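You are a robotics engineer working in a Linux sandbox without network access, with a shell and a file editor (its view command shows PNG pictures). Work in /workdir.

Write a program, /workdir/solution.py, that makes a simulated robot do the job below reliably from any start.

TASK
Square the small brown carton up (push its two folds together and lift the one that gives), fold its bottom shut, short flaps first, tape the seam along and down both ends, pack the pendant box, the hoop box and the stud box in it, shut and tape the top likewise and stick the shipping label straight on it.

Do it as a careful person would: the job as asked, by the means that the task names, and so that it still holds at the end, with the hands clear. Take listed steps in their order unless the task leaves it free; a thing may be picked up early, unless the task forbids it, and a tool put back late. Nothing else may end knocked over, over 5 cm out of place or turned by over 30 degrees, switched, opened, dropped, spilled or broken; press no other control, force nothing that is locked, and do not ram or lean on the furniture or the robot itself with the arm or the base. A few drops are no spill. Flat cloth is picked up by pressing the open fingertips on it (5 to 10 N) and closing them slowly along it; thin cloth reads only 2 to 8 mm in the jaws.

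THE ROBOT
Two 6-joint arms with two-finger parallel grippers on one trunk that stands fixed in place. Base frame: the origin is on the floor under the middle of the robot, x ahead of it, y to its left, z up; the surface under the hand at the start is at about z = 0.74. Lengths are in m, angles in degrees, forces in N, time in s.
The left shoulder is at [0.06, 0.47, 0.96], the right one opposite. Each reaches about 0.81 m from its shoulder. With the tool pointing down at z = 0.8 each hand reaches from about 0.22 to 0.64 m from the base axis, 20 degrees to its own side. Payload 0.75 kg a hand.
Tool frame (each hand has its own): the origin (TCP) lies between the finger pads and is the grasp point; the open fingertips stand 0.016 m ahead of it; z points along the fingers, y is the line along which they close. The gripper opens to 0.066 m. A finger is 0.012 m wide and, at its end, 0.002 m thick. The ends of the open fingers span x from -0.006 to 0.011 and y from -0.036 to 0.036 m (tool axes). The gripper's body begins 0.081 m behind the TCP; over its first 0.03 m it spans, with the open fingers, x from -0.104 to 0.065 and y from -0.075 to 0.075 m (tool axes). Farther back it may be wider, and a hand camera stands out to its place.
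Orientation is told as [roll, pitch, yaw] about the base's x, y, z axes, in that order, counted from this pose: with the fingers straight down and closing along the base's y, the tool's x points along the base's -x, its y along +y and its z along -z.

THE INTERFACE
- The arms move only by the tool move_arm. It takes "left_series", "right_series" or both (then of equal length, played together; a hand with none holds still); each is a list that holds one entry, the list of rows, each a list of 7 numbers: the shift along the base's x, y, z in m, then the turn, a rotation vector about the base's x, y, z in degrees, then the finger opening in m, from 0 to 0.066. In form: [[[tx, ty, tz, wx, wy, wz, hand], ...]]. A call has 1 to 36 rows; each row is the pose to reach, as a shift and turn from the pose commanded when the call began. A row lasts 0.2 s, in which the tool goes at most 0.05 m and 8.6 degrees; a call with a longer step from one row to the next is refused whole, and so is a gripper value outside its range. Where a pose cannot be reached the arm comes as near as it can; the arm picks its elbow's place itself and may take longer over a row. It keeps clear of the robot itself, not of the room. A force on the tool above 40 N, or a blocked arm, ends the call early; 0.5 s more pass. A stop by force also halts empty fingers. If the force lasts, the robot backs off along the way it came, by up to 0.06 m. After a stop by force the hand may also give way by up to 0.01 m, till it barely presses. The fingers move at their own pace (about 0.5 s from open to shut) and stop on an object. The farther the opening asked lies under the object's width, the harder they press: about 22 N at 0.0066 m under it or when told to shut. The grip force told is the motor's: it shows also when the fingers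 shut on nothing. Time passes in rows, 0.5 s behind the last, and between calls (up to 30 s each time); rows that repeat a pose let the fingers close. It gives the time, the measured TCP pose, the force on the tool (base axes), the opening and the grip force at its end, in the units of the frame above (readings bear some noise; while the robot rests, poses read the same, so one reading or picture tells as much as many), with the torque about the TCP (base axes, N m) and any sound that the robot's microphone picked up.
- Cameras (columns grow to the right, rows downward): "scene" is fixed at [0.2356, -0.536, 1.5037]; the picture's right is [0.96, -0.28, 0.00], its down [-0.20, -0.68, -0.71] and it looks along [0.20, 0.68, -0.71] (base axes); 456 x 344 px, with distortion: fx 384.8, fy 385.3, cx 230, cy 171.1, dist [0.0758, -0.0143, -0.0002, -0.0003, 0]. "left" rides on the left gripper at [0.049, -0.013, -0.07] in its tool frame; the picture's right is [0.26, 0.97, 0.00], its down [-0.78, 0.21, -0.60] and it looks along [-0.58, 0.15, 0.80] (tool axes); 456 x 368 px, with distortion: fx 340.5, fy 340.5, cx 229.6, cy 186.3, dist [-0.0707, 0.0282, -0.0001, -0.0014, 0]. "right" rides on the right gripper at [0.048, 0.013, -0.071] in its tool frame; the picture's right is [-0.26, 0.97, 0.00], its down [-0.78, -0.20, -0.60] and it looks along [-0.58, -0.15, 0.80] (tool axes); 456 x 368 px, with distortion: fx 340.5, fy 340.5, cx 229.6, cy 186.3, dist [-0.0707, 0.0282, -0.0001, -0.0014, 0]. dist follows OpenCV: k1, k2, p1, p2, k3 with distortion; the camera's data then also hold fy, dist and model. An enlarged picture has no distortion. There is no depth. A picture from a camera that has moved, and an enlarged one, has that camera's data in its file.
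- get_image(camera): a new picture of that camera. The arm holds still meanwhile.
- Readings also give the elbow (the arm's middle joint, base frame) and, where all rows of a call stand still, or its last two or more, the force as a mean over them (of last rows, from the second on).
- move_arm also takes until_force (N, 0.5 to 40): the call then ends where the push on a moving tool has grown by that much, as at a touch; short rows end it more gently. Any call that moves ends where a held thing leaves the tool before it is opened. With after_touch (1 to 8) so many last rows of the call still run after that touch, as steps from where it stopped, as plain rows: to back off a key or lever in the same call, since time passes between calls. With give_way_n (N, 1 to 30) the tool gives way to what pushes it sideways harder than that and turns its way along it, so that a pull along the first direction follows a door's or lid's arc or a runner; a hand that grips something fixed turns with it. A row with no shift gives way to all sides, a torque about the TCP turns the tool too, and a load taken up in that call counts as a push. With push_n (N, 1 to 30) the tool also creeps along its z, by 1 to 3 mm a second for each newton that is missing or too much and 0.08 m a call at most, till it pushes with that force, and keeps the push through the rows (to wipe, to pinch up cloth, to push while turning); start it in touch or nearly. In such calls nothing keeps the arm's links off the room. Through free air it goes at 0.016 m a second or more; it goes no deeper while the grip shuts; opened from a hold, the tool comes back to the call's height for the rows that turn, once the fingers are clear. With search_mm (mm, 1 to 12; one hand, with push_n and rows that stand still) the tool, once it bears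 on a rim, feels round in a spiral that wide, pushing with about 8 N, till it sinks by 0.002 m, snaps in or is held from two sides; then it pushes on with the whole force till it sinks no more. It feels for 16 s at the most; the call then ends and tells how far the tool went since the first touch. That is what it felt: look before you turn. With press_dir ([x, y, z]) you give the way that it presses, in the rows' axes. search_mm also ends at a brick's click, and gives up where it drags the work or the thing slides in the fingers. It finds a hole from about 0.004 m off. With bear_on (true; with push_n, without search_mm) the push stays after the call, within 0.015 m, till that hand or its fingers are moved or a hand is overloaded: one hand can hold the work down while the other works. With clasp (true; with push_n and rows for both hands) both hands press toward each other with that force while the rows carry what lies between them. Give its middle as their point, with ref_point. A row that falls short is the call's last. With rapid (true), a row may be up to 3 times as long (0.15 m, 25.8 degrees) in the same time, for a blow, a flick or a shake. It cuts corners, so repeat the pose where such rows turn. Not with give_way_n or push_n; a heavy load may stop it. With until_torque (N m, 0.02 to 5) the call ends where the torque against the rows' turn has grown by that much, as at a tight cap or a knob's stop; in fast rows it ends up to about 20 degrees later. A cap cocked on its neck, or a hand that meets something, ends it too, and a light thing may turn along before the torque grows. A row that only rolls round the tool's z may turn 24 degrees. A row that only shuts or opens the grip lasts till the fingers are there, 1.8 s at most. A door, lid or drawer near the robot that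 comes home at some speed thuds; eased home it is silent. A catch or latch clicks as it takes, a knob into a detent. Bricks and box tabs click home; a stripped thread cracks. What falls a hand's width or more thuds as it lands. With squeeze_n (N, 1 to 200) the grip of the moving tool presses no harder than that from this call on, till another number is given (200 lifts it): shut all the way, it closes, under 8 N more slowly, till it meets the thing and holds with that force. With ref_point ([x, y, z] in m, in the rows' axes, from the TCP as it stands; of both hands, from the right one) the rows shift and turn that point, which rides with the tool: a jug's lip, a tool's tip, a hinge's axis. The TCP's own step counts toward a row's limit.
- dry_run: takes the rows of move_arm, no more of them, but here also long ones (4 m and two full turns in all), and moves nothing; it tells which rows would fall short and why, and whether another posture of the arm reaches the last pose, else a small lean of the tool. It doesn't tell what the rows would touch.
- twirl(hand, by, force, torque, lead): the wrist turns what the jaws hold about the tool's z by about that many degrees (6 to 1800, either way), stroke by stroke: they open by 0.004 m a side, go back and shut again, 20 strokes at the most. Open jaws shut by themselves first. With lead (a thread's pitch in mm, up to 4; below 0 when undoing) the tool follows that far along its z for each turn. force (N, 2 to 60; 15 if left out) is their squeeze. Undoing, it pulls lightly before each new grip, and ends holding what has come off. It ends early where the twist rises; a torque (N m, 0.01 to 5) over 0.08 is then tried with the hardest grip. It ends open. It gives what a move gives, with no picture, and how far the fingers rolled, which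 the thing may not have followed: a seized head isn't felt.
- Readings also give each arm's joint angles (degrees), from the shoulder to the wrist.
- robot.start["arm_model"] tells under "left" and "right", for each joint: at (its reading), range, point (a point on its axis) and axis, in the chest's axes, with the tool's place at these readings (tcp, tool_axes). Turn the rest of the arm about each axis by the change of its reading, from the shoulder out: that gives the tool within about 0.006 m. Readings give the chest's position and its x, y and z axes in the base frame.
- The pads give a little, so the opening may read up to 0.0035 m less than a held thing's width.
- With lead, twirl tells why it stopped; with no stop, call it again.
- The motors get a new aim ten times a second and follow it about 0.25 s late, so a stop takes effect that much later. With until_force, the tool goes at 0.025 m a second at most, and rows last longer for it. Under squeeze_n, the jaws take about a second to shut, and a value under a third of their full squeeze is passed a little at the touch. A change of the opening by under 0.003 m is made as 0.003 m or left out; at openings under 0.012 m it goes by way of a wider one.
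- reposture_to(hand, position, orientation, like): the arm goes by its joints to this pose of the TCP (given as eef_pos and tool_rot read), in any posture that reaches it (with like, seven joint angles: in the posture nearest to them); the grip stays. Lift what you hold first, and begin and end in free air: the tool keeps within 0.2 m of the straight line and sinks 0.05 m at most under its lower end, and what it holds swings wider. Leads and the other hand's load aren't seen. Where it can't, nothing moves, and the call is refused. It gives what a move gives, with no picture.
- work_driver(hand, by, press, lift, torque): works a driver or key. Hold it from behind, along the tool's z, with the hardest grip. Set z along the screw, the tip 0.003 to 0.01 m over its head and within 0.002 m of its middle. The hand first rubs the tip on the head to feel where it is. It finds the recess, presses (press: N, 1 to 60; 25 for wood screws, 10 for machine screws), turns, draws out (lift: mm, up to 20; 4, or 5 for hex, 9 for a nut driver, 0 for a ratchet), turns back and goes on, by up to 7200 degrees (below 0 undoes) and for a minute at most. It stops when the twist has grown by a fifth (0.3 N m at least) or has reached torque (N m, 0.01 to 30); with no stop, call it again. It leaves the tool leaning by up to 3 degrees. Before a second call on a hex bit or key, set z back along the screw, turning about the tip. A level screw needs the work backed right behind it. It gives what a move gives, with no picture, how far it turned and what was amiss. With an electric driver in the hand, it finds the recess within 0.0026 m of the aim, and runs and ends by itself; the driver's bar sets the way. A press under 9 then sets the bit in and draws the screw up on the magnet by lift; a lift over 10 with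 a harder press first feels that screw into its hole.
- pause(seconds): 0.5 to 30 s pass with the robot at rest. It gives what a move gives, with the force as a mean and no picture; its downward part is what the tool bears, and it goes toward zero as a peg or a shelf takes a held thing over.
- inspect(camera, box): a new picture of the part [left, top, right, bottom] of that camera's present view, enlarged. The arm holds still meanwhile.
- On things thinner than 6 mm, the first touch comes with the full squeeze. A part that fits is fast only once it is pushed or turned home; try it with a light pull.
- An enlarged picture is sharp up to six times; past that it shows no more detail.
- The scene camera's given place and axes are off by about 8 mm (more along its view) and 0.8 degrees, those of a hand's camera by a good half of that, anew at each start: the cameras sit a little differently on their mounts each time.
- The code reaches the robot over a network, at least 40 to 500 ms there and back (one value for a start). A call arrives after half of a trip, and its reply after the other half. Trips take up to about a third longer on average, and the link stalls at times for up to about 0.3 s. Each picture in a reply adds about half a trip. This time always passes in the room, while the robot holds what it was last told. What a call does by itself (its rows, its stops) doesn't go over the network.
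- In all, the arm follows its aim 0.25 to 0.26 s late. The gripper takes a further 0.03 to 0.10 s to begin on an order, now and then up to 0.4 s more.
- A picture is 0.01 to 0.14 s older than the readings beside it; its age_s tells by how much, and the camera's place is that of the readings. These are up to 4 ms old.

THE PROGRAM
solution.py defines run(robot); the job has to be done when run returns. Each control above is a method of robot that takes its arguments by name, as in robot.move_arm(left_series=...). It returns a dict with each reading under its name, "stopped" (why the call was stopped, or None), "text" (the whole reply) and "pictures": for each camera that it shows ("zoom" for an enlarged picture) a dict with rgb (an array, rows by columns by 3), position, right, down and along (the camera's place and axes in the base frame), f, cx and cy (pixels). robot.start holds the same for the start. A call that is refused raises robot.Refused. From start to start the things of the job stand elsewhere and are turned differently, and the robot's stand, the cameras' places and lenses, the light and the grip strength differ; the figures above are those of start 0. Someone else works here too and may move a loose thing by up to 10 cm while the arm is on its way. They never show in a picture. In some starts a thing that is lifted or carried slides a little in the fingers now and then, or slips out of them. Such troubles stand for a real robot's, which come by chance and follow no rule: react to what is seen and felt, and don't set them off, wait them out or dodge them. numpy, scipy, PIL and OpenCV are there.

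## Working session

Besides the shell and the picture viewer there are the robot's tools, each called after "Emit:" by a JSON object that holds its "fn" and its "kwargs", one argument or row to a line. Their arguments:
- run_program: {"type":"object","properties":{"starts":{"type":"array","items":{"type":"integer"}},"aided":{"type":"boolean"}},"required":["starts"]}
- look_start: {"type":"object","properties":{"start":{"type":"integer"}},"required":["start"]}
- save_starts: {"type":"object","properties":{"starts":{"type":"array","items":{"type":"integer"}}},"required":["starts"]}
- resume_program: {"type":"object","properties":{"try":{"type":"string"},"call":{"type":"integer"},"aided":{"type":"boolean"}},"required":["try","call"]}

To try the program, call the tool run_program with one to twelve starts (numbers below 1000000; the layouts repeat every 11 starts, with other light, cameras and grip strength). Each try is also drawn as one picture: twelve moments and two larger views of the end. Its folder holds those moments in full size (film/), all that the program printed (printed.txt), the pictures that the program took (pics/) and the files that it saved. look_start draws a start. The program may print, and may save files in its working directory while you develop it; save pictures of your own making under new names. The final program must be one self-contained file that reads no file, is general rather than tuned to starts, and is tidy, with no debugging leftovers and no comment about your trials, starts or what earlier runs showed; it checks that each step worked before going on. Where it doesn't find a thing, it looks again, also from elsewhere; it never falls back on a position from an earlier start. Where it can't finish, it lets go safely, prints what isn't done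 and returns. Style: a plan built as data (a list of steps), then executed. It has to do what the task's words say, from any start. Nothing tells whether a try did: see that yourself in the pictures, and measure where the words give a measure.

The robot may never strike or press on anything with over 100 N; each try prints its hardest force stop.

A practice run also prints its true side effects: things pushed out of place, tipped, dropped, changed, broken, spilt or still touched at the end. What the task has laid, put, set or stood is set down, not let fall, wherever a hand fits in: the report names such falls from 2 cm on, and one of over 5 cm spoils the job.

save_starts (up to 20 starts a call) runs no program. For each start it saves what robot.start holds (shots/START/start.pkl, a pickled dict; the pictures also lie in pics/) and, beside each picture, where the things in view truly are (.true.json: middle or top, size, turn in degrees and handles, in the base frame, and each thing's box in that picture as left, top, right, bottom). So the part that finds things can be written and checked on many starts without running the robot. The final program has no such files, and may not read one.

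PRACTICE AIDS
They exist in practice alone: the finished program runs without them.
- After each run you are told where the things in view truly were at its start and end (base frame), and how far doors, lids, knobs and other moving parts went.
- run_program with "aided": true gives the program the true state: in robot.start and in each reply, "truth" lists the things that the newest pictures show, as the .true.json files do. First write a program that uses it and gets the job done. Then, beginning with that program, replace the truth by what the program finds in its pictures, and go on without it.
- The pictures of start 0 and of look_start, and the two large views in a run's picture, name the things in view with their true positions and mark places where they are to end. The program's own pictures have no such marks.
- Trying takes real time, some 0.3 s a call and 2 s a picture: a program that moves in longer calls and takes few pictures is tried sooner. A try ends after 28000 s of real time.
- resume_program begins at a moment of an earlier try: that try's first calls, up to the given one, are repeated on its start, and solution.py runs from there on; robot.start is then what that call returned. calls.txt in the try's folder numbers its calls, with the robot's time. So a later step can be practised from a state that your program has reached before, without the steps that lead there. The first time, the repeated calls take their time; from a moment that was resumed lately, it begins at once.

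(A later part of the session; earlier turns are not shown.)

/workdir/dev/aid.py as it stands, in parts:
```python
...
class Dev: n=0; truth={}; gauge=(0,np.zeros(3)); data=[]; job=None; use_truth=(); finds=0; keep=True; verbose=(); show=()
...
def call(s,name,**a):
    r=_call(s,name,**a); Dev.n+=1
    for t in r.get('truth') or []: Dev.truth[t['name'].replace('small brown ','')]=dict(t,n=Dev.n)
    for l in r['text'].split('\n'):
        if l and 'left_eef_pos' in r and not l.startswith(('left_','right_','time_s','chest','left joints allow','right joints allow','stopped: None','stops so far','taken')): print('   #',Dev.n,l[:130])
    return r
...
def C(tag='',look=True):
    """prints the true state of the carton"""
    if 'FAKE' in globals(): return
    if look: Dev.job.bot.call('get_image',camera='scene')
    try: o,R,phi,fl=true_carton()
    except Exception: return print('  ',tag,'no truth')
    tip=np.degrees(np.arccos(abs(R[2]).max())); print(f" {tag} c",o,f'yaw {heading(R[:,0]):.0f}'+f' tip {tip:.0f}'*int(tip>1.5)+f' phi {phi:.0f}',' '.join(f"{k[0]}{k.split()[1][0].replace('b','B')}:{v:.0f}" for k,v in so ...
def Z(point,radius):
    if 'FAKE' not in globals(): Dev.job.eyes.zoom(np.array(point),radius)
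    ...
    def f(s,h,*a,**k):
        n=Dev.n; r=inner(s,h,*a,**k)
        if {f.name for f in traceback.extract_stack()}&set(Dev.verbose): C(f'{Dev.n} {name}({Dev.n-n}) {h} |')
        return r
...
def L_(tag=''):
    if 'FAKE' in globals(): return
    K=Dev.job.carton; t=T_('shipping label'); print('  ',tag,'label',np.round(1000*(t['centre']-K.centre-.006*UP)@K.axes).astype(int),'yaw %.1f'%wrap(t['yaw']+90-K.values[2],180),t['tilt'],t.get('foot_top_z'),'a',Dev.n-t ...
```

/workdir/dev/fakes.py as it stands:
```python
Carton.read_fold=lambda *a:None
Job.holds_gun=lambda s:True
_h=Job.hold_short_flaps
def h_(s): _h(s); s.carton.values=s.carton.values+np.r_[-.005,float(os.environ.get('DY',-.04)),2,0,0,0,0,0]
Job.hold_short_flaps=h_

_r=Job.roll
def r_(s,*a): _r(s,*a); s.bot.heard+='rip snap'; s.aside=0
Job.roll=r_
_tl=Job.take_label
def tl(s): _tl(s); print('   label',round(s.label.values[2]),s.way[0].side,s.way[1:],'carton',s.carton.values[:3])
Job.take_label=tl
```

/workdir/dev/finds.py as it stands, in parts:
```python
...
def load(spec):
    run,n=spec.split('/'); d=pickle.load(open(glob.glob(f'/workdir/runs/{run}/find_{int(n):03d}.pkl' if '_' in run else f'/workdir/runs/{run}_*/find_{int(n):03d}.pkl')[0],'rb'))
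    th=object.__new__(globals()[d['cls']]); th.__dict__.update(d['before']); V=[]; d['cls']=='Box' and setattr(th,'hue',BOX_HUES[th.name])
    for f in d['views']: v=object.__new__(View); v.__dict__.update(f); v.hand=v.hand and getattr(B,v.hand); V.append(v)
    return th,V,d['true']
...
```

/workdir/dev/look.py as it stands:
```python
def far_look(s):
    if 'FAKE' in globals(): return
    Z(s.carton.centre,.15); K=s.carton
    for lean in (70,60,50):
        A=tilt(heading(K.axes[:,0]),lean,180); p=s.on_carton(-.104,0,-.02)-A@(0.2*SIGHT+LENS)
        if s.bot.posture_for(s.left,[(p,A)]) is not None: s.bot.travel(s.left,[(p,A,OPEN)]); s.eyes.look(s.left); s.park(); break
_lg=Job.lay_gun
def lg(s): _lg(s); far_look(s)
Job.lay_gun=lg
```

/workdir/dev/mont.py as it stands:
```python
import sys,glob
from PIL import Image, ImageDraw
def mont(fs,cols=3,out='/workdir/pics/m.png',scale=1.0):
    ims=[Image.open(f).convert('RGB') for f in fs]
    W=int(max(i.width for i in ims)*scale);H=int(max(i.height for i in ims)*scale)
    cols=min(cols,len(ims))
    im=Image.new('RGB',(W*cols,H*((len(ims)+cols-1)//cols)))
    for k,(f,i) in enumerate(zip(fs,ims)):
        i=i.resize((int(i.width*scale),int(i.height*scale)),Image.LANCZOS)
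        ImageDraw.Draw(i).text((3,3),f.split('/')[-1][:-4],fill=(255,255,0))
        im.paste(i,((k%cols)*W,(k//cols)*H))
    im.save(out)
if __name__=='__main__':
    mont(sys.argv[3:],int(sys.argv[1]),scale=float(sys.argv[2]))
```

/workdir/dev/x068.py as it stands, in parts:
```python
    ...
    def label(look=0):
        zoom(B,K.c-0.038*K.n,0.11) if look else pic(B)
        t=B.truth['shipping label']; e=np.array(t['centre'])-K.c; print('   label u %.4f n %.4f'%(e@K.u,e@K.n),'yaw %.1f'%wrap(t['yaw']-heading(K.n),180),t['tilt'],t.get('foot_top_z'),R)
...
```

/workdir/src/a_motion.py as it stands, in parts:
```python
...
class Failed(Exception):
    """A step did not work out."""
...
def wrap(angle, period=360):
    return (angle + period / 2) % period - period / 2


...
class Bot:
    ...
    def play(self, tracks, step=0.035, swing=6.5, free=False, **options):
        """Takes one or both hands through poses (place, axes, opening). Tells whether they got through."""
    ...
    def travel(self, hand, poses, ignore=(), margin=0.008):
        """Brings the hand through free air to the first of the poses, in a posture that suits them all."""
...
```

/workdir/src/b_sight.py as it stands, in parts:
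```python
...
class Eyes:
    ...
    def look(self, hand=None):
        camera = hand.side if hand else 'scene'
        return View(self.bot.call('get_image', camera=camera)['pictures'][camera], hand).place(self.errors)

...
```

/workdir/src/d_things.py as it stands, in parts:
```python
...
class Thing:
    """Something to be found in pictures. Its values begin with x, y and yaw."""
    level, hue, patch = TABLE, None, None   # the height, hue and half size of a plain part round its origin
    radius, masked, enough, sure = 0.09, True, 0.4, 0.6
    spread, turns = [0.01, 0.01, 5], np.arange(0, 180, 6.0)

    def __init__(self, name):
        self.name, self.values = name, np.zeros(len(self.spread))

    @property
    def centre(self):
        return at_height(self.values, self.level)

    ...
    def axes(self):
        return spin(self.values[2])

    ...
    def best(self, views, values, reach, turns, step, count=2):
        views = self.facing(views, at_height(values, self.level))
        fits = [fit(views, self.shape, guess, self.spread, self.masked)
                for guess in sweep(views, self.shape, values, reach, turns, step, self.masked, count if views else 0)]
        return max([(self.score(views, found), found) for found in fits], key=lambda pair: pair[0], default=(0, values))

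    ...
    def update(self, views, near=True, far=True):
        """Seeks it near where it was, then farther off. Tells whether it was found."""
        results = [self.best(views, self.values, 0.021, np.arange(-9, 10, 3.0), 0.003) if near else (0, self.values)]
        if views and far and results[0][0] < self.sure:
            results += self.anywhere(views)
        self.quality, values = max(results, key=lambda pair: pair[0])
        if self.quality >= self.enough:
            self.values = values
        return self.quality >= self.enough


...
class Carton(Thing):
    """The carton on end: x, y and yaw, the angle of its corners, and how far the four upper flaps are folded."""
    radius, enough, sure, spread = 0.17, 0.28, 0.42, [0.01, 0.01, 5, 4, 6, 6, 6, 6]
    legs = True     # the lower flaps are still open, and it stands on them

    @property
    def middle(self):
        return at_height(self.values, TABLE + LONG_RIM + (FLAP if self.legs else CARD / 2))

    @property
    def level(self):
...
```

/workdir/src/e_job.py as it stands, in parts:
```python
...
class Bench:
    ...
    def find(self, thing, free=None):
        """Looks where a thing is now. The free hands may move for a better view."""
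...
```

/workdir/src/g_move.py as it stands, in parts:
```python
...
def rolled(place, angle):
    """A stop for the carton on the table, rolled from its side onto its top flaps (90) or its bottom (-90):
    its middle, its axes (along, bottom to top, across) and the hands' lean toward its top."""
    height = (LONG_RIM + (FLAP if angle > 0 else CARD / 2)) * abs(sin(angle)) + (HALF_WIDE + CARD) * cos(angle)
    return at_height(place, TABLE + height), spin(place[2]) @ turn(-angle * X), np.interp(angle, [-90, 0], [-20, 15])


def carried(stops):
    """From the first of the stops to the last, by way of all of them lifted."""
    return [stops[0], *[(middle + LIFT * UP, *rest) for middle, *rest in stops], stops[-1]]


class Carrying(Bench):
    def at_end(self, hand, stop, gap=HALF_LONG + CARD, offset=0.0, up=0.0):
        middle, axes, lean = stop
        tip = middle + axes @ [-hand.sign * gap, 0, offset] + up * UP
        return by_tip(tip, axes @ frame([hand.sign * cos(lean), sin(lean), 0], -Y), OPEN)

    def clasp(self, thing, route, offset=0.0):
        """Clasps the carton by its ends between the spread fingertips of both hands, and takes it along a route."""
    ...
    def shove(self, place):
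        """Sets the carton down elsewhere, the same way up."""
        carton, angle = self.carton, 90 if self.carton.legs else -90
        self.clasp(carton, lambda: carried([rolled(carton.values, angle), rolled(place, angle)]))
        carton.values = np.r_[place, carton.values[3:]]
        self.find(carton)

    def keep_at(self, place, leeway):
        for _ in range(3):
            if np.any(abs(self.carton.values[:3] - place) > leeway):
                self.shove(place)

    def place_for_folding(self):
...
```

Emit:
{"fn": "resume_program", "kwargs": {
  "try": "085_start16",
  "call": 609,
  "aided": true
}}

```text
start 16: the program ran to its end; ended at 855 s after 27 calls; force stops 0; side effects: none; picture: runs/087_start16/film.png
truly, at the start (base frame, m): pendant box middle [0.284, -0.09, 0.757], turned -120.0 degrees; small brown carton inside top [0.28, 0.275, 0.818], turned -90.0 degrees; hoop box middle [0.411, -0.108, 0.757], turned -144.0 degrees; stud box middle [0.503, 0.13, 0.757], turned 129.0 degrees; shipping label middle [0.513, -0.05, 0.815], turned -90.0 degrees; small brown carton left top flap middle [0.4, 0.3, 0.748], turned to 0.0 degrees (shut 90.0, open 0.0); small brown carton front top flap middle [0.404, 0.275, 0.742], turned to 0.0 degrees (shut 90.0, open 0.0); small brown carton left wall middle [0.32, 0.3, 0.748], turned to 2.0 degrees (shut 90.0, open 0.0); small brown carton left bottom flap middle [0.24, 0.3, 0.748], turned to 0.0 degrees (shut 90.0, open 0.0); small brown carton back top flap middle [0.404, 0.125, 0.751], turned to 0.0 degrees (shut 90.0, open 0.0); red tape gun middle [0.354, 0.504, 0.769], turned 10.0 degrees; small brown carton back wall middle [0.32, 0.125, 0.751], turned to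 178.0 degrees (shut 90.0, open 0.0); small brown carton right top flap middle [0.4, 0.1, 0.744], turned to -0.0 degrees (shut 90.0, open 0.0); small brown carton right wall middle [0.32, 0.1, 0.744], turned to 2.0 degrees (shut 90.0, open 0.0); small brown carton back bottom flap middle [0.236, 0.125, 0.751], turned to 0.0 degrees (shut 90.0, open 0.0); leaflet middle [0.689, 0.28, 0.873], turned -90.0 degrees
truly, at the end (base frame, m): small brown carton middle [0.435, 0.143, 0.787], turned -103.0 degrees; hoop box middle [0.395, 0.226, 0.764], turned 168.0 degrees; stud box middle [0.379, 0.156, 0.764], turned -13.0 degrees; shipping label middle [0.513, -0.05, 0.815], turned -90.0 degrees; small brown carton left wall middle [0.384, 0.26, 0.787], turned to 89.8 degrees (shut 90.0, open 0.0); small brown carton left top flap middle [0.384, 0.26, 0.867], turned to 0.0 degrees (shut 90.0, open 0.0); small brown carton right wall middle [0.337, 0.061, 0.787], turned to 89.8 degrees (shut 90.0, open 0.0); small brown carton right top flap middle [0.337, 0.061, 0.867], turned to -0.0 degrees (shut 90.0, open 0.0); small brown carton front top flap middle [0.435, 0.143, 0.871], turned to -0.3 degrees (shut 90.0, open 0.0); label feeder middle [0.551, -0.05, 0.777], turned -90.0 degrees; small brown carton back bottom flap middle [0.323, 0.169, 0.742], turned to 89.9 degrees (shut 90.0, open 0.0); small brown carton back wall middle [0.285, 0.178, 0.788], turned to 90.2 degrees (shut 90.0, open 0.0); small brown carton back top flap middle [0.286, 0.178, 0.871], turned to 0.8 degrees (shut 90.0, open 0.0); red tape gun middle [0.36, 0.506, 0.769], turned 18.0 degrees; leaflet middle [0.689, 0.28, 0.873], turned -90.0 degrees; black fan pendant middle [0.455, -0.315,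 0.77], turned -90.0 degrees
truly, parts that move: small brown carton left top flap turns from 90 (shut) to 0 (open) degrees: 0 at the start, 0 to 0 on the way, 0 at the end; small brown carton front top flap turns from 90 (shut) to 0 (open) degrees: 0 at the start, -0.3 to 0 on the way, -0.3 at the end; small brown carton left wall turns from 90 (shut) to 0 (open) degrees: 2 at the start, 2 to 89.8 on the way, 89.8 at the end; small brown carton left bottom flap turns from 90 (shut) to 0 (open) degrees: 0 at the start, 0 to 89.7 on the way, 89.7 at the end; small brown carton back top flap turns from 90 (shut) to 0 (open) degrees: 0 at the start, 0 to 0.8 on the way, 0.8 at the end; small brown carton back wall turns from 90 (shut) to 0 (open) degrees: 178 at the start, 90.2 to 178 on the way, 90.2 at the end; small brown carton right top flap turns from 90 (shut) to 0 (open) degrees: -0 at the start, -0 to -0 on the way, -0 at the end; small brown carton right wall turns from 90 (shut) to 0 (open) degrees: 2 at the start, 2 to 89.8 on the way, 89.8 at the end
resumed 085_start16/mark_22_82 0.03
  f43 carton slr q0.60 [ 0.34  -0.015] [-90, 91, 3, -1, 2, 1] err [2, 3, 0, 1, 3, -1, 1, 1] 1s
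 619 both:32 l [0.34  0.144 0.792] lag [-1 -1 -1] F [-3  2  5] w 0.0657 r [ 0.341 -0.173  0.795] lag [3 1 2] F [-3 -2  5] w 0.0654 | c [ 0.337 -0.018  0.787] yaw -91 phi 90 bB:90 fB:90 rB:90
 621 both:32 l [0.341 0.126 0.793] lag [ 0  0 -1] F [-3  3  3] w 0.0657 r [ 0.339 -0.156  0.792] lag [ 0  0 -1] F [-4 -3  4] w 0.0654 | c [ 0.337 -0.018  0.787] yaw -91 phi 90 bB:90 fB:90 rB:90
 623 both:32 l [0.346 0.105 0.788] lag [ 6 12 -5] F [-5 16  5] w 0.0657 r [ 0.344 -0.135  0.787] lag [  5 -12  -6] F [ -6 -16   5] w 0.0654 | c [ 0.337 -0.015  0.787] yaw -91 phi 90 bB:90 fB:90 rB:90
 625 both:32 l [0.434 0.262 0.816] lag [5 0 4] F [-5  6  3] w 0.0657 r [0.361 0.034 0.809] lag [-10   6  -2] F [ -6 -14   5] w 0.0654 | c [0.359 0.158 0.787] yaw -104 phi 90 bB:90 fB:90 rB:90
 627 both:32 l [0.434 0.262 0.798] lag [5 1 5] F [-4  6  4] w 0.0657 r [0.361 0.034 0.792] lag [-10   6  -1] F [ -6 -13   7] w 0.0654 | c [0.359 0.158 0.788] yaw -104 phi 90 bB:90 fB:90 rB:90
 629 both:32 l [0.433 0.272 0.798] lag [ -1 -11   5] F [-8  0  4] w 0.0657 r [0.35  0.018 0.796] lag [-15  11   3] F [ 4  6 -8] w 0.0654 | c [0.359 0.158 0.787] yaw -104 phi 90 bB:90 fB:90 rB:90
 631 both:32 l [0.441 0.308 0.823] lag [ 0 -1  0] F [-1 -1 -5] w 0.0657 r [ 0.359 -0.019  0.825] lag [0 0 2] F [ 4  6 -6] w 0.0654 | c [0.359 0.158 0.787] yaw -104 phi 90 bB:90 fB:90 rB:90
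  f44 carton slr q0.61 [0.359 0.157] [-104, 91, 3, 1, 2, 1] err [0, -1, 0, 0, 3, 1, 1, 1] 3s
    | hoop [-72  18  24] y1 t0 a0 | stud [-1 19 24] y0 t0 a0
== 23 ('place_for_folding',) done: call 636 t 854
```

```bash
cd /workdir
cat > dev/x.py <<'E'
Dev.show=(); UNTIL=23
def exp(s):
    bot=s.bot; K=s.carton; wall=HALF_LONG+CARD
    def both(stop,gap,up=0,**o):
        bot.play({h:[s.at_end(h,stop,gap,0,up)] for h in s.hands},**o)
    def T(tag): C(f'{tag} t{bot.last["time_s"]:.1f} {s.left} {s.right} |')
    def stop(lean,dn=0):
        m,A,_=rolled(K.values,-90); return m+dn*K.axes[:,1],A,lean
    for h in s.hands: bot.travel(h,[s.at_end(h,stop(-20),wall+.06,0,.04),s.at_end(h,stop(-20),wall)],['carton','label','tape gun'],.002)
    for lean,pre in ((-20,.011),(-20,.02),(-14,.02)):
        s.find(K,())
        both(stop(lean),wall+.04,free=True); both(stop(lean),wall+.022,free=True,step=.01)
        both(stop(lean),wall-pre,step=.008); T(f'clasp {lean} {pre}')
        both(stop(lean),wall-pre,.025,step=.013); T('up'); T('  '); bot.call('pause',seconds=1); T('  ')
        both(stop(lean),wall-pre,0,step=.013); T('down')
        both(stop(lean,.02),wall-pre,0,step=.01); T('n+20')
        both(stop(lean,0),wall-pre,0,step=.002); T('n 0 slowly')
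        both(stop(lean),wall+.022,step=.008)
    Z(K.centre,.15)
Job.place_for_folding=exp
E
```

```text
(no output)
```

Emit:
{"fn": "resume_program", "kwargs": {
  "try": "085_start16",
  "call": 609,
  "aided": true
}}

```text
start 16: the program ran to its end; ended at 887 s after 65 calls; force stops 0; side effects: none; picture: runs/088_start16/film.png
truly, at the start (base frame, m): pendant box middle [0.284, -0.09, 0.757], turned -120.0 degrees; small brown carton inside top [0.28, 0.275, 0.818], turned -90.0 degrees; hoop box middle [0.411, -0.108, 0.757], turned -144.0 degrees; stud box middle [0.503, 0.13, 0.757], turned 129.0 degrees; shipping label middle [0.513, -0.05, 0.815], turned -90.0 degrees; small brown carton left top flap middle [0.4, 0.3, 0.748], turned to 0.0 degrees (shut 90.0, open 0.0); small brown carton front top flap middle [0.404, 0.275, 0.742], turned to 0.0 degrees (shut 90.0, open 0.0); small brown carton left wall middle [0.32, 0.3, 0.748], turned to 2.0 degrees (shut 90.0, open 0.0); small brown carton left bottom flap middle [0.24, 0.3, 0.748], turned to 0.0 degrees (shut 90.0, open 0.0); small brown carton back top flap middle [0.404, 0.125, 0.751], turned to 0.0 degrees (shut 90.0, open 0.0); red tape gun middle [0.354, 0.504, 0.769], turned 10.0 degrees; small brown carton back wall middle [0.32, 0.125, 0.751], turned to 178.0 degrees (shut 90.0, open 0.0); small brown carton right top flap middle [0.4, 0.1, 0.744], turned to -0.0 degrees (shut 90.0, open 0.0); small brown carton right wall middle [0.32, 0.1, 0.744], turned to 2.0 degrees (shut 90.0, open 0.0); small brown carton back bottom flap middle [0.236, 0.125, 0.751], turned to 0.0 degrees (shut 90.0, open 0.0); leaflet middle [0.689, 0.28, 0.873], turned -90.0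 degrees
truly, at the end (base frame, m): small brown carton middle [0.425, -0.007, 0.787], turned -91.0 degrees; hoop box middle [0.369, 0.066, 0.764], turned -179.0 degrees; stud box middle [0.368, -0.006, 0.764], turned -1.0 degrees; shipping label middle [0.513, -0.05, 0.815], turned -90.0 degrees; small brown carton left wall middle [0.35, 0.096, 0.787], turned to 89.7 degrees (shut 90.0, open 0.0); small brown carton right wall middle [0.346, -0.107, 0.787], turned to 89.7 degrees (shut 90.0, open 0.0); small brown carton left top flap middle [0.35, 0.096, 0.867], turned to 0.0 degrees (shut 90.0, open 0.0); small brown carton right top flap middle [0.346, -0.107, 0.867], turned to -0.0 degrees (shut 90.0, open 0.0); small brown carton left bottom flap middle [0.35, 0.058, 0.745], turned to 89.7 degrees (shut 90.0, open 0.0); small brown carton right bottom flap middle [0.347, -0.069, 0.745], turned to 89.7 degrees (shut 90.0, open 0.0); small brown carton back bottom flap middle [0.31, -0.005, 0.742], turned to 90.0 degrees (shut 90.0, open 0.0); small brown carton front bottom flap middle [0.387, -0.006, 0.742], turned to 89.9 degrees (shut 90.0, open 0.0); small brown carton back wall middle [0.271, -0.004, 0.787], turned to 90.3 degrees (shut 90.0, open 0.0); small brown carton back top flap middle [0.272, -0.004, 0.871], turned to 0.8 degrees (shut 90.0, open 0.0); small brown carton front top flap middle [0.425, -0.007, 0.871], turned to -0.3 degrees (shut 90.0, open 0.0); black fan pendant middle [0.455, -0.315, 0.77], turned -90.0 degrees
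truly, parts that move: small brown carton left top flap turns from 90 (shut) to 0 (open) degrees: 0 at the start, 0 to 0 on the way, 0 at the end; small brown carton front top flap turns from 90 (shut) to 0 (open) degrees: 0 at the start, -0.3 to 0 on the way, -0.3 at the end; small brown carton left wall turns from 90 (shut) to 0 (open) degrees: 2 at the start, 2 to 89.8 on the way, 89.7 at the end; small brown carton left bottom flap turns from 90 (shut) to 0 (open) degrees: 0 at the start, 0 to 89.7 on the way, 89.7 at the end; small brown carton back top flap turns from 90 (shut) to 0 (open) degrees: 0 at the start, 0 to 0.8 on the way, 0.8 at the end; small brown carton back wall turns from 90 (shut) to 0 (open) degrees: 178 at the start, 90.2 to 178 on the way, 90.3 at the end; small brown carton right top flap turns from 90 (shut) to 0 (open) degrees: -0 at the start, -0 to -0 on the way, -0 at the end; small brown carton right wall turns from 90 (shut) to 0 (open) degrees: 2 at the start, 2 to 89.8 on the way, 89.7 at the end
38 -0.011  0.788] yaw -92 phi 90 fB:90 lB:90 rB:90
    t860.1 l [0.354 0.109 0.807] lag [ 12  22 -12] F [ 4 15 -8] w 0.0657 r [ 0.349 -0.132  0.807] lag [ 11 -21 -11] F [  4 -16 -10] w 0.0654 | c [ 0.338 -0.011  0.788] yaw -92 phi 90 fB:90 lB:90 rB:90
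 down t861.5 l [0.355 0.109 0.783] lag [ 13  22 -10] F [-5 23  6] w 0.0654 r [ 0.349 -0.132  0.782] lag [ 11 -21 -11] F [ -6 -24   6] w 0.0654 | c [ 0.338 -0.011  0.788] yaw -92 phi 90 fB:90 lB:90 rB:90
 n+20 t863.0 l [0.376 0.109 0.785] lag [14 22 -8] F [-7 19  5] w 0.0657 r [ 0.37  -0.133  0.784] lag [ 12 -21 -10] F [ -7 -20   4] w 0.0654 | c [ 0.338 -0.011  0.788] yaw -92 phi 90 fB:90 lB:90 rB:90
 n 0 slowly t866.0 l [0.357 0.11  0.783] lag [ 16  23 -10] F [ 7 14 -8] w 0.0654 r [ 0.351 -0.132  0.783] lag [ 13 -21 -10] F [  6 -14  -8] w 0.0654 | c [ 0.338 -0.011  0.788] yaw -92 phi 90 fB:90 lB:90 rB:90
  f45 carton slr q0.59 [ 0.34  -0.009] [-92, 91, 3, -1, 2, 1] err [2, 2, 0, 1, 3, -1, 1, 1] 1s
 clasp -14 0.02 t874.0 l [0.358 0.114 0.79 ] lag [15 23 -1] F [-10  31  15] w 0.0660 r [ 0.346 -0.127  0.791] lag [  9 -19  -1] F [-12 -32  16] w 0.0660 | c [ 0.351 -0.008  0.787] yaw -94 phi 90 bB:90 fB:90 lB:90 rB:90
 up t875.4 l [0.359 0.114 0.806] lag [ 17  23 -11] F [  6  15 -11] w 0.0654 r [ 0.35  -0.128  0.806] lag [ 13 -20 -10] F [  5 -15 -11] w 0.0654 | c [ 0.354 -0.008  0.798] yaw -93 tip 8 phi 90 bB:90 fB:90 lB:90 rB:90
    t875.4 l [0.359 0.114 0.806] lag [ 17  23 -11] F [  6  15 -11] w 0.0654 r [ 0.35  -0.128  0.806] lag [ 13 -20 -10] F [  5 -15 -11] w 0.0654 | c [ 0.354 -0.007  0.798] yaw -93 tip 8 phi 90 bB:90 fB:90 lB:90 rB:90
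    t877.7 l [0.358 0.114 0.806] lag [ 15  24 -10] F [  6  16 -10] w 0.0654 r [ 0.35  -0.128  0.807] lag [ 13 -20 -10] F [  4 -15  -9] w 0.0654 | c [ 0.353 -0.007  0.798] yaw -93 tip 8 phi 90 bB:90 fB:90 lB:90 rB:90
 down t879.2 l [0.359 0.114 0.79 ] lag [17 23 -1] F [-8 31 14] w 0.0660 r [ 0.349 -0.128  0.791] lag [ 12 -19  -1] F [ -9 -30  16] w 0.0660 | c [ 0.353 -0.008  0.787] yaw -94 phi 90 bB:90 fB:90 lB:90 rB:90
 n+20 t880.5 l [0.381 0.114 0.79 ] lag [18 24 -2] F [-8 24 11] w 0.0660 r [ 0.368 -0.128  0.791] lag [ 12 -18  -1] F [-11 -25  12] w 0.0660 | c [ 0.374 -0.008  0.787] yaw -94 phi 90 bB:90 fB:90 lB:90 rB:90
 n 0 slowly t883.6 l [0.367 0.114 0.79 ] lag [24 23 -1] F [ 7 14 -4] w 0.0651 r [ 0.359 -0.13   0.791] lag [ 23 -21   0] F [  7 -14  -4] w 0.0648 | c [ 0.363 -0.008  0.787] yaw -93 phi 90 bB:90 fB:90 lB:90 rB:90
== 23 ('place_for_folding',) done: call 674 t 887
```

```bash
cd /workdir; cut -c1-220 runs/088*/printed.txt | head -18; ls runs/088*/pics | tail -5
```

```text
resumed 085_start16/mark_22_82 0.03
  f43 carton slr q0.60 [ 0.34  -0.015] [-90, 91, 3, -1, 2, 1] err [2, 3, 0, 1, 3, -1, 1, 1] 1s
 clasp -20 0.011 t838.8 l [0.345 0.104 0.787] lag [ 5 11 -6] F [-5 16  5] w 0.0657 r [ 0.344 -0.136  0.788] lag [  5 -13  -5] F [ -6 -15   5] w 0.0654 | c [ 0.337 -0.015  0.787] yaw -91 phi 90 bB:90 fB:90 rB:90
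 up t840.2 l [0.345 0.104 0.812] lag [ 4 11 -6] F [ 5  6 -8] w 0.0657 r [ 0.345 -0.136  0.812] lag [  6 -13  -6] F [ 4 -8 -7] w 0.0654 | c [ 0.337 -0.015  0.787] yaw -91 phi 90 bB:90 fB:90 rB:90
    t840.2 l [0.345 0.104 0.812] lag [ 4 11 -6] F [ 5  6 -8] w 0.0657 r [ 0.345 -0.136  0.812] lag [  6 -13  -6] F [ 4 -8 -7] w 0.0654 | c [ 0.337 -0.015  0.788] yaw -91 phi 90 bB:90 fB:90 rB:90
    t842.5 l [0.344 0.104 0.813] lag [ 4 11 -5] F [ 4  6 -7] w 0.0657 r [ 0.344 -0.136  0.812] lag [  5 -13  -6] F [ 3 -8 -6] w 0.0654 | c [ 0.337 -0.015  0.788] yaw -91 phi 90 bB:90 fB:90 rB:90
 down t843.9 l [0.346 0.105 0.788] lag [ 5 12 -6] F [-6 14  5] w 0.0657 r [ 0.345 -0.135  0.787] lag [  6 -12  -6] F [ -5 -14   5] w 0.0654 | c [ 0.337 -0.015  0.788] yaw -91 phi 90 bB:90 fB:90 rB:90
 n+20 t845.3 l [0.367 0.105 0.79 ] lag [ 6 12 -3] F [-7 12  5] w 0.0657 r [ 0.364 -0.136  0.789] lag [  5 -12  -5] F [ -6 -11   4] w 0.0654 | c [ 0.337 -0.015  0.788] yaw -91 phi 90 bB:90 fB:90 rB:90
 n 0 slowly t848.4 l [0.348 0.105 0.789] lag [ 7 12 -5] F [ 4  8 -8] w 0.0657 r [ 0.345 -0.136  0.79 ] lag [  6 -12  -4] F [ 4 -9 -7] w 0.0654 | c [ 0.337 -0.015  0.788] yaw -91 phi 90 bB:90 fB:90 rB:90
  f44 carton slr q0.58 [ 0.34  -0.012] [-91, 91, 2, -2, 2, 1] err [2, 3, 0, 1, 2, -2, 1, 1] 1s
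 clasp -20 0.02 t856.4 l [0.354 0.108 0.783] lag [ 13  21 -10] F [-6 23  6] w 0.0654 r [ 0.349 -0.133  0.782] lag [ 10 -22 -11] F [ -6 -24   6] w 0.0654 | c [ 0.338 -0.012  0.788] yaw -92 phi 90 fB:90 lB:90 rB:90
 up t857.8 l [0.354 0.109 0.806] lag [ 13  22 -12] F [ 5 15 -8] w 0.0654 r [ 0.349 -0.132  0.806] lag [ 11 -21 -12] F [  5 -17  -8] w 0.0654 | c [ 0.338 -0.011  0.788] yaw -92 phi 90 fB:90 lB:90 rB:90
    t857.8 l [0.354 0.109 0.806] lag [ 13  22 -12] F [ 5 15 -8] w 0.0654 r [ 0.349 -0.132  0.806] lag [ 11 -21 -12] F [  5 -17  -8] w 0.0654 | c [ 0.338 -0.011  0.788] yaw -92 phi 90 fB:90 lB:90 rB:90
    t860.1 l [0.354 0.109 0.807] lag [ 12  22 -12] F [ 4 15 -8] w 0.0657 r [ 0.349 -0.132  0.807] lag [ 11 -21 -11] F [  4 -16 -10] w 0.0654 | c [ 0.338 -0.011  0.788] yaw -92 phi 90 fB:90 lB:90 rB:90
 down t861.5 l [0.355 0.109 0.783] lag [ 13  22 -10] F [-5 23  6] w 0.0654 r [ 0.349 -0.132  0.782] lag [ 11 -21 -11] F [ -6 -24   6] w 0.0654 | c [ 0.338 -0.011  0.788] yaw -92 phi 90 fB:90 lB:90 rB:90
 n+20 t863.0 l [0.376 0.109 0.785] lag [14 22 -8] F [-7 19  5] w 0.0657 r [ 0.37  -0.133  0.784] lag [ 12 -21 -10] F [ -7 -20   4] w 0.0654 | c [ 0.338 -0.011  0.788] yaw -92 phi 90 fB:90 lB:90 rB:90
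 n 0 slowly t866.0 l [0.357 0.11  0.783] lag [ 16  23 -10] F [ 7 14 -8] w 0.0654 r [ 0.351 -0.132  0.783] lag [ 13 -21 -10] F [  6 -14  -8] w 0.0654 | c [ 0.338 -0.011  0.788] yaw -92 phi 90 fB:90 lB:90 rB:90
  f45 carton slr q0.59 [ 0.34  -0.009] [-92, 91, 3, -1, 2, 1] err [2, 2, 0, 1, 3, -1, 1, 1] 1s
733_scene.png
735_scene.json
735_scene.png
737_zoom.json
737_zoom.png
```

```bash
cd /workdir
python3 - <<'E'
import re
s=open('src/g_move.py').read()
s=s.replace("np.interp(angle, [-90, 0], [-20, 15])","np.interp(angle, [-90, 0], [-11, 15])")
s=s.replace("tip = middle + axes @ [-hand.sign * gap, 0, offset] + up * UP","tip = middle + axes @ [-hand.sign * gap, 0.014, offset] + up * UP")
s=s.replace('''        """Sets the carton down elsewhere, the same way up."""
        carton, angle = self.carton, 90 if self.carton.legs else -90
        self.clasp(carton, lambda: carried([rolled(carton.values, angle), rolled(place, angle)]))
''','''        """Carries the carton elsewhere while it stands on its flaps, and slides it there once it stands on its bottom."""
        carton = self.carton

        def route():
            stops = [rolled(values, 90 if carton.legs else -90) for values in (carton.values, place)]
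            return carried(stops) if carton.legs else [*stops, stops[-1]]

        self.clasp(carton, route)
''')
s=s.replace('''        for _ in range(3):
            if np.any(abs(self.carton.values[:3] - place) > leeway):
                self.shove(place)
''','''        for slack in (1, 1, 1.5, 2):
            if np.all(abs(self.carton.values[:3] - place) < slack * np.array(leeway)):
                return
            self.shove(place)
        raise Failed('the carton does not get into place')
''')
open('src/g_move.py','w').write(s)
E
cat > dev/x.py <<'E'
Dev.show=(); exec(open('/workdir/dev/look.py').read()); Dev.verbose=('fold_long_flaps',)
for nm in ('take_label','stick_label'):
    def wrap_(f):
        def g(s):
            f(s)
            if 'FAKE' not in globals(): Z(s.label.centre if f.__name__=='take_label' else s.carton.centre,.14); s.eyes.look(s.way[0]); L_(); C()
        return g
    setattr(Job,nm,wrap_(getattr(Job,nm)))
E
time python3 dev/fake.py 5 2
```

```text
-- 5 edge 0.180 tip [ 0.468 -0.05 ] leaflet 0.62 display 0.44
   stand_up {'both:32 l tape gun': 4}
   fold_short_flaps {'fold_short_flaps:40 l tape gun': 0}
   turn_over {'both:32 l tape gun': -4}
   place_for_packing {'both:32 l tape gun': 2}
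   ! jump right [ 19.   0. 142.  18.  16. -29.] [ 26.   3. 139.  -0.  16.   1.]
   place_for_folding {'both:32 l tape gun': 2}
   start_tape {'roll:110 arms 17-7': 3}
   run_tape {'let_top_go:105 r stand': -12}
   end_tape {'let_top_go:105 r stand': -19}
   label 0 right (-90, 0, -1) carton [   0.395    0.105 -102.   ]
   calls 550 rows 1737 pics 120 25s
-- 2 edge 0.290 tip [ 0.574 -0.08 ] leaflet 0.62 display 0.53
   stand_up {'both:32 l tape gun': -8}
   fold_short_flaps {'fold_short_flaps:40 l tape gun': 0}
   turn_over {'clasp:38 l tape gun': 3, 'both:32 l tape gun': -7}
   place_for_packing {'both:32 l tape gun': -4}
   place_for_folding {'both:32 l tape gun': 2}
   start_tape {'roll:110 arms 17-7': 3}
   run_tape {'let_top_go:105 r stand': -4}
   end_tape {'let_top_go:105 r stand': -13}
   label -1 right (-90, 0, -1) carton [   0.41     0.105 -102.   ]
   calls 555 rows 1751 pics 119 23s
real	0m48.320s
user	0m48.709s
sys	0m0.260s
```

Emit:
{"fn": "resume_program", "kwargs": {
  "try": "085_start16",
  "call": 609,
  "aided": true
}}

```text
start 16: the program ran to its end; ended at 924 s after 70 calls; force stops 0; side effects: order carton left top is still touched; order carton back top is still touched; order carton right top is still touched; picture: runs/089_start16/film.png
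truly, at the start (base frame, m): pendant box middle [0.284, -0.09, 0.757], turned -120.0 degrees; small brown carton inside top [0.28, 0.275, 0.818], turned -90.0 degrees; hoop box middle [0.411, -0.108, 0.757], turned -144.0 degrees; stud box middle [0.503, 0.13, 0.757], turned 129.0 degrees; shipping label middle [0.513, -0.05, 0.815], turned -90.0 degrees; small brown carton left top flap middle [0.4, 0.3, 0.748], turned to 0.0 degrees (shut 90.0, open 0.0); small brown carton front top flap middle [0.404, 0.275, 0.742], turned to 0.0 degrees (shut 90.0, open 0.0); small brown carton left wall middle [0.32, 0.3, 0.748], turned to 2.0 degrees (shut 90.0, open 0.0); small brown carton left bottom flap middle [0.24, 0.3, 0.748], turned to 0.0 degrees (shut 90.0, open 0.0); small brown carton back top flap middle [0.404, 0.125, 0.751], turned to 0.0 degrees (shut 90.0, open 0.0); red tape gun middle [0.354, 0.504, 0.769], turned 10.0 degrees; small brown carton back wall middle [0.32, 0.125, 0.751], turned to 178.0 degrees (shut 90.0, open 0.0); small brown carton right top flap middle [0.4, 0.1, 0.744], turned to -0.0 degrees (shut 90.0, open 0.0); small brown carton right wall middle [0.32, 0.1, 0.744], turned to 2.0 degrees (shut 90.0, open 0.0); small brown carton back bottom flap middle [0.236, 0.125, 0.751], turned to 0.0 degrees (shut 90.0, open 0.0); leaflet middle [0.689, 0.28, 0.873], turned -90.0 degrees
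truly, at the end (base frame, m): small brown carton middle [0.473, 0.098, 0.787], turned -103.0 degrees; pendant box middle [0.404, 0.043, 0.764], turned 170.0 degrees; hoop box middle [0.433, 0.181, 0.764], turned 168.0 degrees; stud box middle [0.417, 0.112, 0.764], turned -13.0 degrees; shipping label middle [0.513, -0.05, 0.815], turned -90.0 degrees; small brown carton front top flap middle [0.474, 0.098, 0.871], turned to -1.4 degrees (shut 90.0, open 0.0); small brown carton back top flap middle [0.334, 0.132, 0.87], turned to 15.7 degrees (shut 90.0, open 0.0); small brown carton left top flap middle [0.413, 0.179, 0.825], turned to 95.8 degrees (shut 90.0, open 0.0); small brown carton right top flap middle [0.384, 0.053, 0.837], turned to 77.7 degrees (shut 90.0, open 0.0); small brown carton left wall middle [0.422, 0.215, 0.787], turned to 90.4 degrees (shut 90.0, open 0.0); small brown carton right bottom flap middle [0.384, 0.054, 0.745], turned to 89.7 degrees (shut 90.0, open 0.0); small brown carton back wall middle [0.324, 0.135, 0.787], turned to 89.6 degrees (shut 90.0, open 0.0); small brown carton right wall middle [0.375, 0.017, 0.787], turned to 90.4 degrees (shut 90.0, open 0.0); label feeder middle [0.551, -0.05, 0.777], turned -90.0 degrees; leaflet middle [0.689, 0.28, 0.873], turned -90.0 degrees; red tape gun middle [0.36, 0.506, 0.769], turned 18.0 degrees
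truly, parts that move: small brown carton left top flap turns from 90 (shut) to 0 (open) degrees: 0 at the start, 0 to 95.8 on the way, 95.8 at the end; small brown carton front top flap turns from 90 (shut) to 0 (open) degrees: 0 at the start, -1.8 to 0 on the way, -1.4 at the end; small brown carton left wall turns from 90 (shut) to 0 (open) degrees: 2 at the start, 2 to 90.4 on the way, 90.4 at the end; small brown carton left bottom flap turns from 90 (shut) to 0 (open) degrees: 0 at the start, 0 to 89.7 on the way, 89.7 at the end; small brown carton back top flap turns from 90 (shut) to 0 (open) degrees: 0 at the start, -0.2 to 15.7 on the way, 15.7 at the end; small brown carton back wall turns from 90 (shut) to 0 (open) degrees: 178 at the start, 89.6 to 178 on the way, 89.6 at the end; small brown carton right top flap turns from 90 (shut) to 0 (open) degrees: -0 at the start, -0 to 92.7 on the way, 77.7 at the end; small brown carton right wall turns from 90 (shut) to 0 (open) degrees: 2 at the start, 2 to 90.4 on the way, 90.4 at the end
resumed 085_start16/mark_22_82 0.03
  f43 carton slr q0.61 [ 0.339 -0.016] [-90, 91, 2, -1, 1, 1] err [2, 2, 0, 1, 2, -1, 1, 1] 1s
  f44 carton slr q0.60 [0.406 0.147] [-106, 90, 4, 0, 2, 1] err [2, 1, 0, 0, 4, 0, 1, 1] 1s
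== 23 ('place_for_folding',) done: call 632 t 854
  f45 carton slr q0.51 [0.405 0.146] [-106, 91, 2, 0, 1, 1] err [1, 1, 0, 1, 2, 0, 0, 1] 1s
== 24 ('fold_short_flaps',) done: call 652 t 889
  f46 carton slr q0.38 [0.4   0.128] [-103, 93, 45, 92, 0, -1] err [4, 14, 2, 2, -5, 2, 0, 0] 1s
  f47 carton sr q0.56 [0.394 0.11 ] [-103, 91, 94, 91, 0, 0] err [0, 0, 0, 1, -1, 13, 0, 1] 1s
== 25 ('hold_short_flaps',) done: call 668 t 910
 673 fold_l:86 r [0.306 0.08  0.933] lag [ 3 -3 -3] F [1 2 3] w 0.0000 | c [0.393 0.11  0.787] yaw -103 phi 90 bB:90 lB:90 lt:95 rB:90 rt:77
 675 fold_l:87 r [0.337 0.085 0.913] lag [-25  16  22] F [-10 -10  16] w 0.0000 | c [0.397 0.113 0.787] yaw -104 phi 90 bB:90 bt:15 lB:90 lt:96 rB:90 rt:77
  f48 carton sr q0.47 [0.401 0.113] [-106, 91, 95, 85, 29, 0] err [4, -1, -2, 2, -1, 7, 13, 1] 1s
  fold 2: 10 true 15
STOP ('fold_long_flaps',) Failed('the near long flap is stuck') h_close.py:90
  c [0.397 0.113 0.787] yaw -104 phi 90 bt:16 lB:90 lt:96 rB:90 rt:78
```

```bash
cd /workdir; cat dev/finds.py; cat dev/show.sh; ls runs/089*/pics | grep png | tail -12; python3 dev/finds.py 089_start16/46
```

```text
"""finds.py run/number ... : redoes a find and draws it"""
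FAKE=True
exec(open('/workdir/dev/aid.py').read())
class R_: pass
r=R_(); r.start=pickle.load(open('/workdir/shots/7/start.pkl','rb')); B=Bot(r)
def load(spec):
    run,n=spec.split('/'); d=pickle.load(open(glob.glob(f'/workdir/runs/{run}/find_{int(n):03d}.pkl' if '_' in run else f'/workdir/runs/{run}_*/find_{int(n):03d}.pkl')[0],'rb'))
    th=object.__new__(globals()[d['cls']]); th.__dict__.update(d['before']); V=[]; d['cls']=='Box' and setattr(th,'hue',BOX_HUES[th.name])
    for f in d['views']: v=object.__new__(View); v.__dict__.update(f); v.hand=v.hand and getattr(B,v.hand); V.append(v)
    return th,V,d['true']
def draw(v,solids,masked=True,scale=1.0):
    im=cv2.resize(v.rgb,None,fx=scale,fy=scale,interpolation=cv2.INTER_CUBIC)
    if masked: im[cv2.resize(v.arms.astype(np.uint8),None,fx=scale,fy=scale)>0,2]=130
    e,px,ac,off,pl=trace(v,solids,0.0015,masked)
    for p,s in zip(px,pl): cv2.circle(im,tuple(int(round(16*k)) for k in (p+.5)*scale-.5),20,(0,255,0) if s>.5 else (255,0,255),-1,cv2.LINE_AA,4)
    return im
def sheet(ims,cols):
    H=max(i.shape[0] for i in ims); W=max(i.shape[1] for i in ims); cols=min(cols,len(ims)); out=np.zeros((H*-(-len(ims)//cols),W*cols,3),np.uint8)
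    for k,i in enumerate(ims): out[k//cols*H:k//cols*H+i.shape[0],k%cols*W:k%cols*W+i.shape[1]]=i
    cv2.imwrite('/workdir/pics/m.png',out[...,::-1])
if __name__=='__main__':
    ims=[]
    for spec in sys.argv[1:]:
        th,V,tv=load(spec); t=time.time(); ok=th.update(V); tv=None if tv is None else np.where(np.isnan(tv),th.values,tv)
        print(spec,th.name,ok,'q%.2f'%th.quality,th.values,*(() if tv is None else ('err',np.round(np.r_[(th.values-tv)[:2]*1000,wrap((th.values-tv)[2:])]),'true scores',[round(float(th.score([v],tv)),2) for v in V])),'%.1fs'%(time.time()-t))
        ims+=[draw(v,th.shape(th.values),True) for v in V]
    sheet(ims[:12],4)
#!/bin/bash
# show.sh cols scale [grep pattern] [max]
D=$(ls -d /workdir/runs/* | tail -1); python3 /workdir/dev/mont.py $1 $2 $(ls $D/pics/*.png | grep -v /000_ | grep -E "${3:-.}" | ${4:-head -20})
710_left.png
711_right.png
720_zoom.png
721_left.png
722_right.png
731_zoom.png
732_right.png
740_scene.png
742_scene.png
743_zoom.png
744_right.png
745_scene.png
089_start16/46 carton True q0.57 [   0.395    0.113 -104.564   90.475   48.444   91.797    1.112   -1.557] err [-1. -1.  0.  0. -1.  2.  1.  0.] true scores [0.65, 0.55, 0.29] 3.4s
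```

```bash
cd /workdir; python3 - <<'E'
s=open('src/d_things.py').read()
s=s.replace("    radius, masked, enough, sure = 0.09, True, 0.4, 0.6\n","    radius, stray, masked, enough, sure = 0.09, 0.021, True, 0.4, 0.6\n")
s=s.replace("self.best(views, self.values, 0.021, np.arange(-9, 10, 3.0), 0.003)","self.best(views, self.values, self.stray, np.arange(-9, 10, 3.0), self.stray / 8)")
s=s.replace("    radius, enough, sure, spread = 0.17, 0.28, 0.42, [0.01, 0.01, 5, 4, 6, 6, 6, 6]","    radius, stray, enough, sure, spread = 0.17, 0.048, 0.28, 0.45, [0.01, 0.01, 5, 4, 6, 6, 6, 6]")
s=s.replace("0.09, 0.021, True","0.09, 0.024, True")
open('src/d_things.py','w').write(s)
E
cat > dev/refit.py <<'E'
"""refit.py cls run... : redoes all finds of a class"""
__name__='x'; exec(open('/workdir/dev/finds.py').read())
for run in sys.argv[2:]:
    for f in sorted(glob.glob(f'/workdir/runs/{run}*/find_*.pkl')):
        d=pickle.load(open(f,'rb'))
        if d['cls']!=sys.argv[1] or d['true'] is None: continue
        spec=f.split('/')[-2]+'/'+f[-7:-4]; th,V,tv=load(spec); t=time.time(); ok=th.update(V,far=False)
        E=lambda v:np.nan_to_num(np.r_[(v-tv)[:2]*1000,wrap((v-tv)[2:])]).round().astype(int).tolist()
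        print(spec,'q%.2f'%th.quality,E(th.values),'was',E(d['found'])[:3],'%.1fs'%(time.time()-t))
E
python3 dev/refit.py Carton 089 076 084
```

```text
089_start16/043 q0.61 [2, 2, 0, 1, 2, -1, 1, 1] was [2, 2, 0] 0.9s
089_start16/044 q0.61 [1, 1, 0, 1, 3, -1, 1, 1] was [2, 1, 0] 0.8s
089_start16/045 q0.51 [1, 1, 0, 1, 2, 0, 0, 1] was [1, 1, 0] 0.8s
089_start16/046 q0.57 [-1, -1, 0, 0, -1, 2, 1, 0] was [4, 14, 2] 0.9s
089_start16/047 q0.56 [0, 0, 0, 1, -1, 13, 0, 1] was [0, 0, 0] 0.6s
089_start16/048 q0.46 [5, -1, -2, 2, -1, 9, 15, 1] was [4, -1, -2] 0.6s
076_start16/024 q0.64 [0, -1, 0, 1, 0, 1, 0, -1] was [0, -1, -1] 0.6s
076_start16/025 q0.59 [-1, 0, -1, 1, -1, 0, -5, -2] was [1, 2, -1] 0.6s
076_start16/026 q0.68 [1, 0, 0, 1, 1, 2, -2, 0] was [1, 0, 0] 0.4s
```

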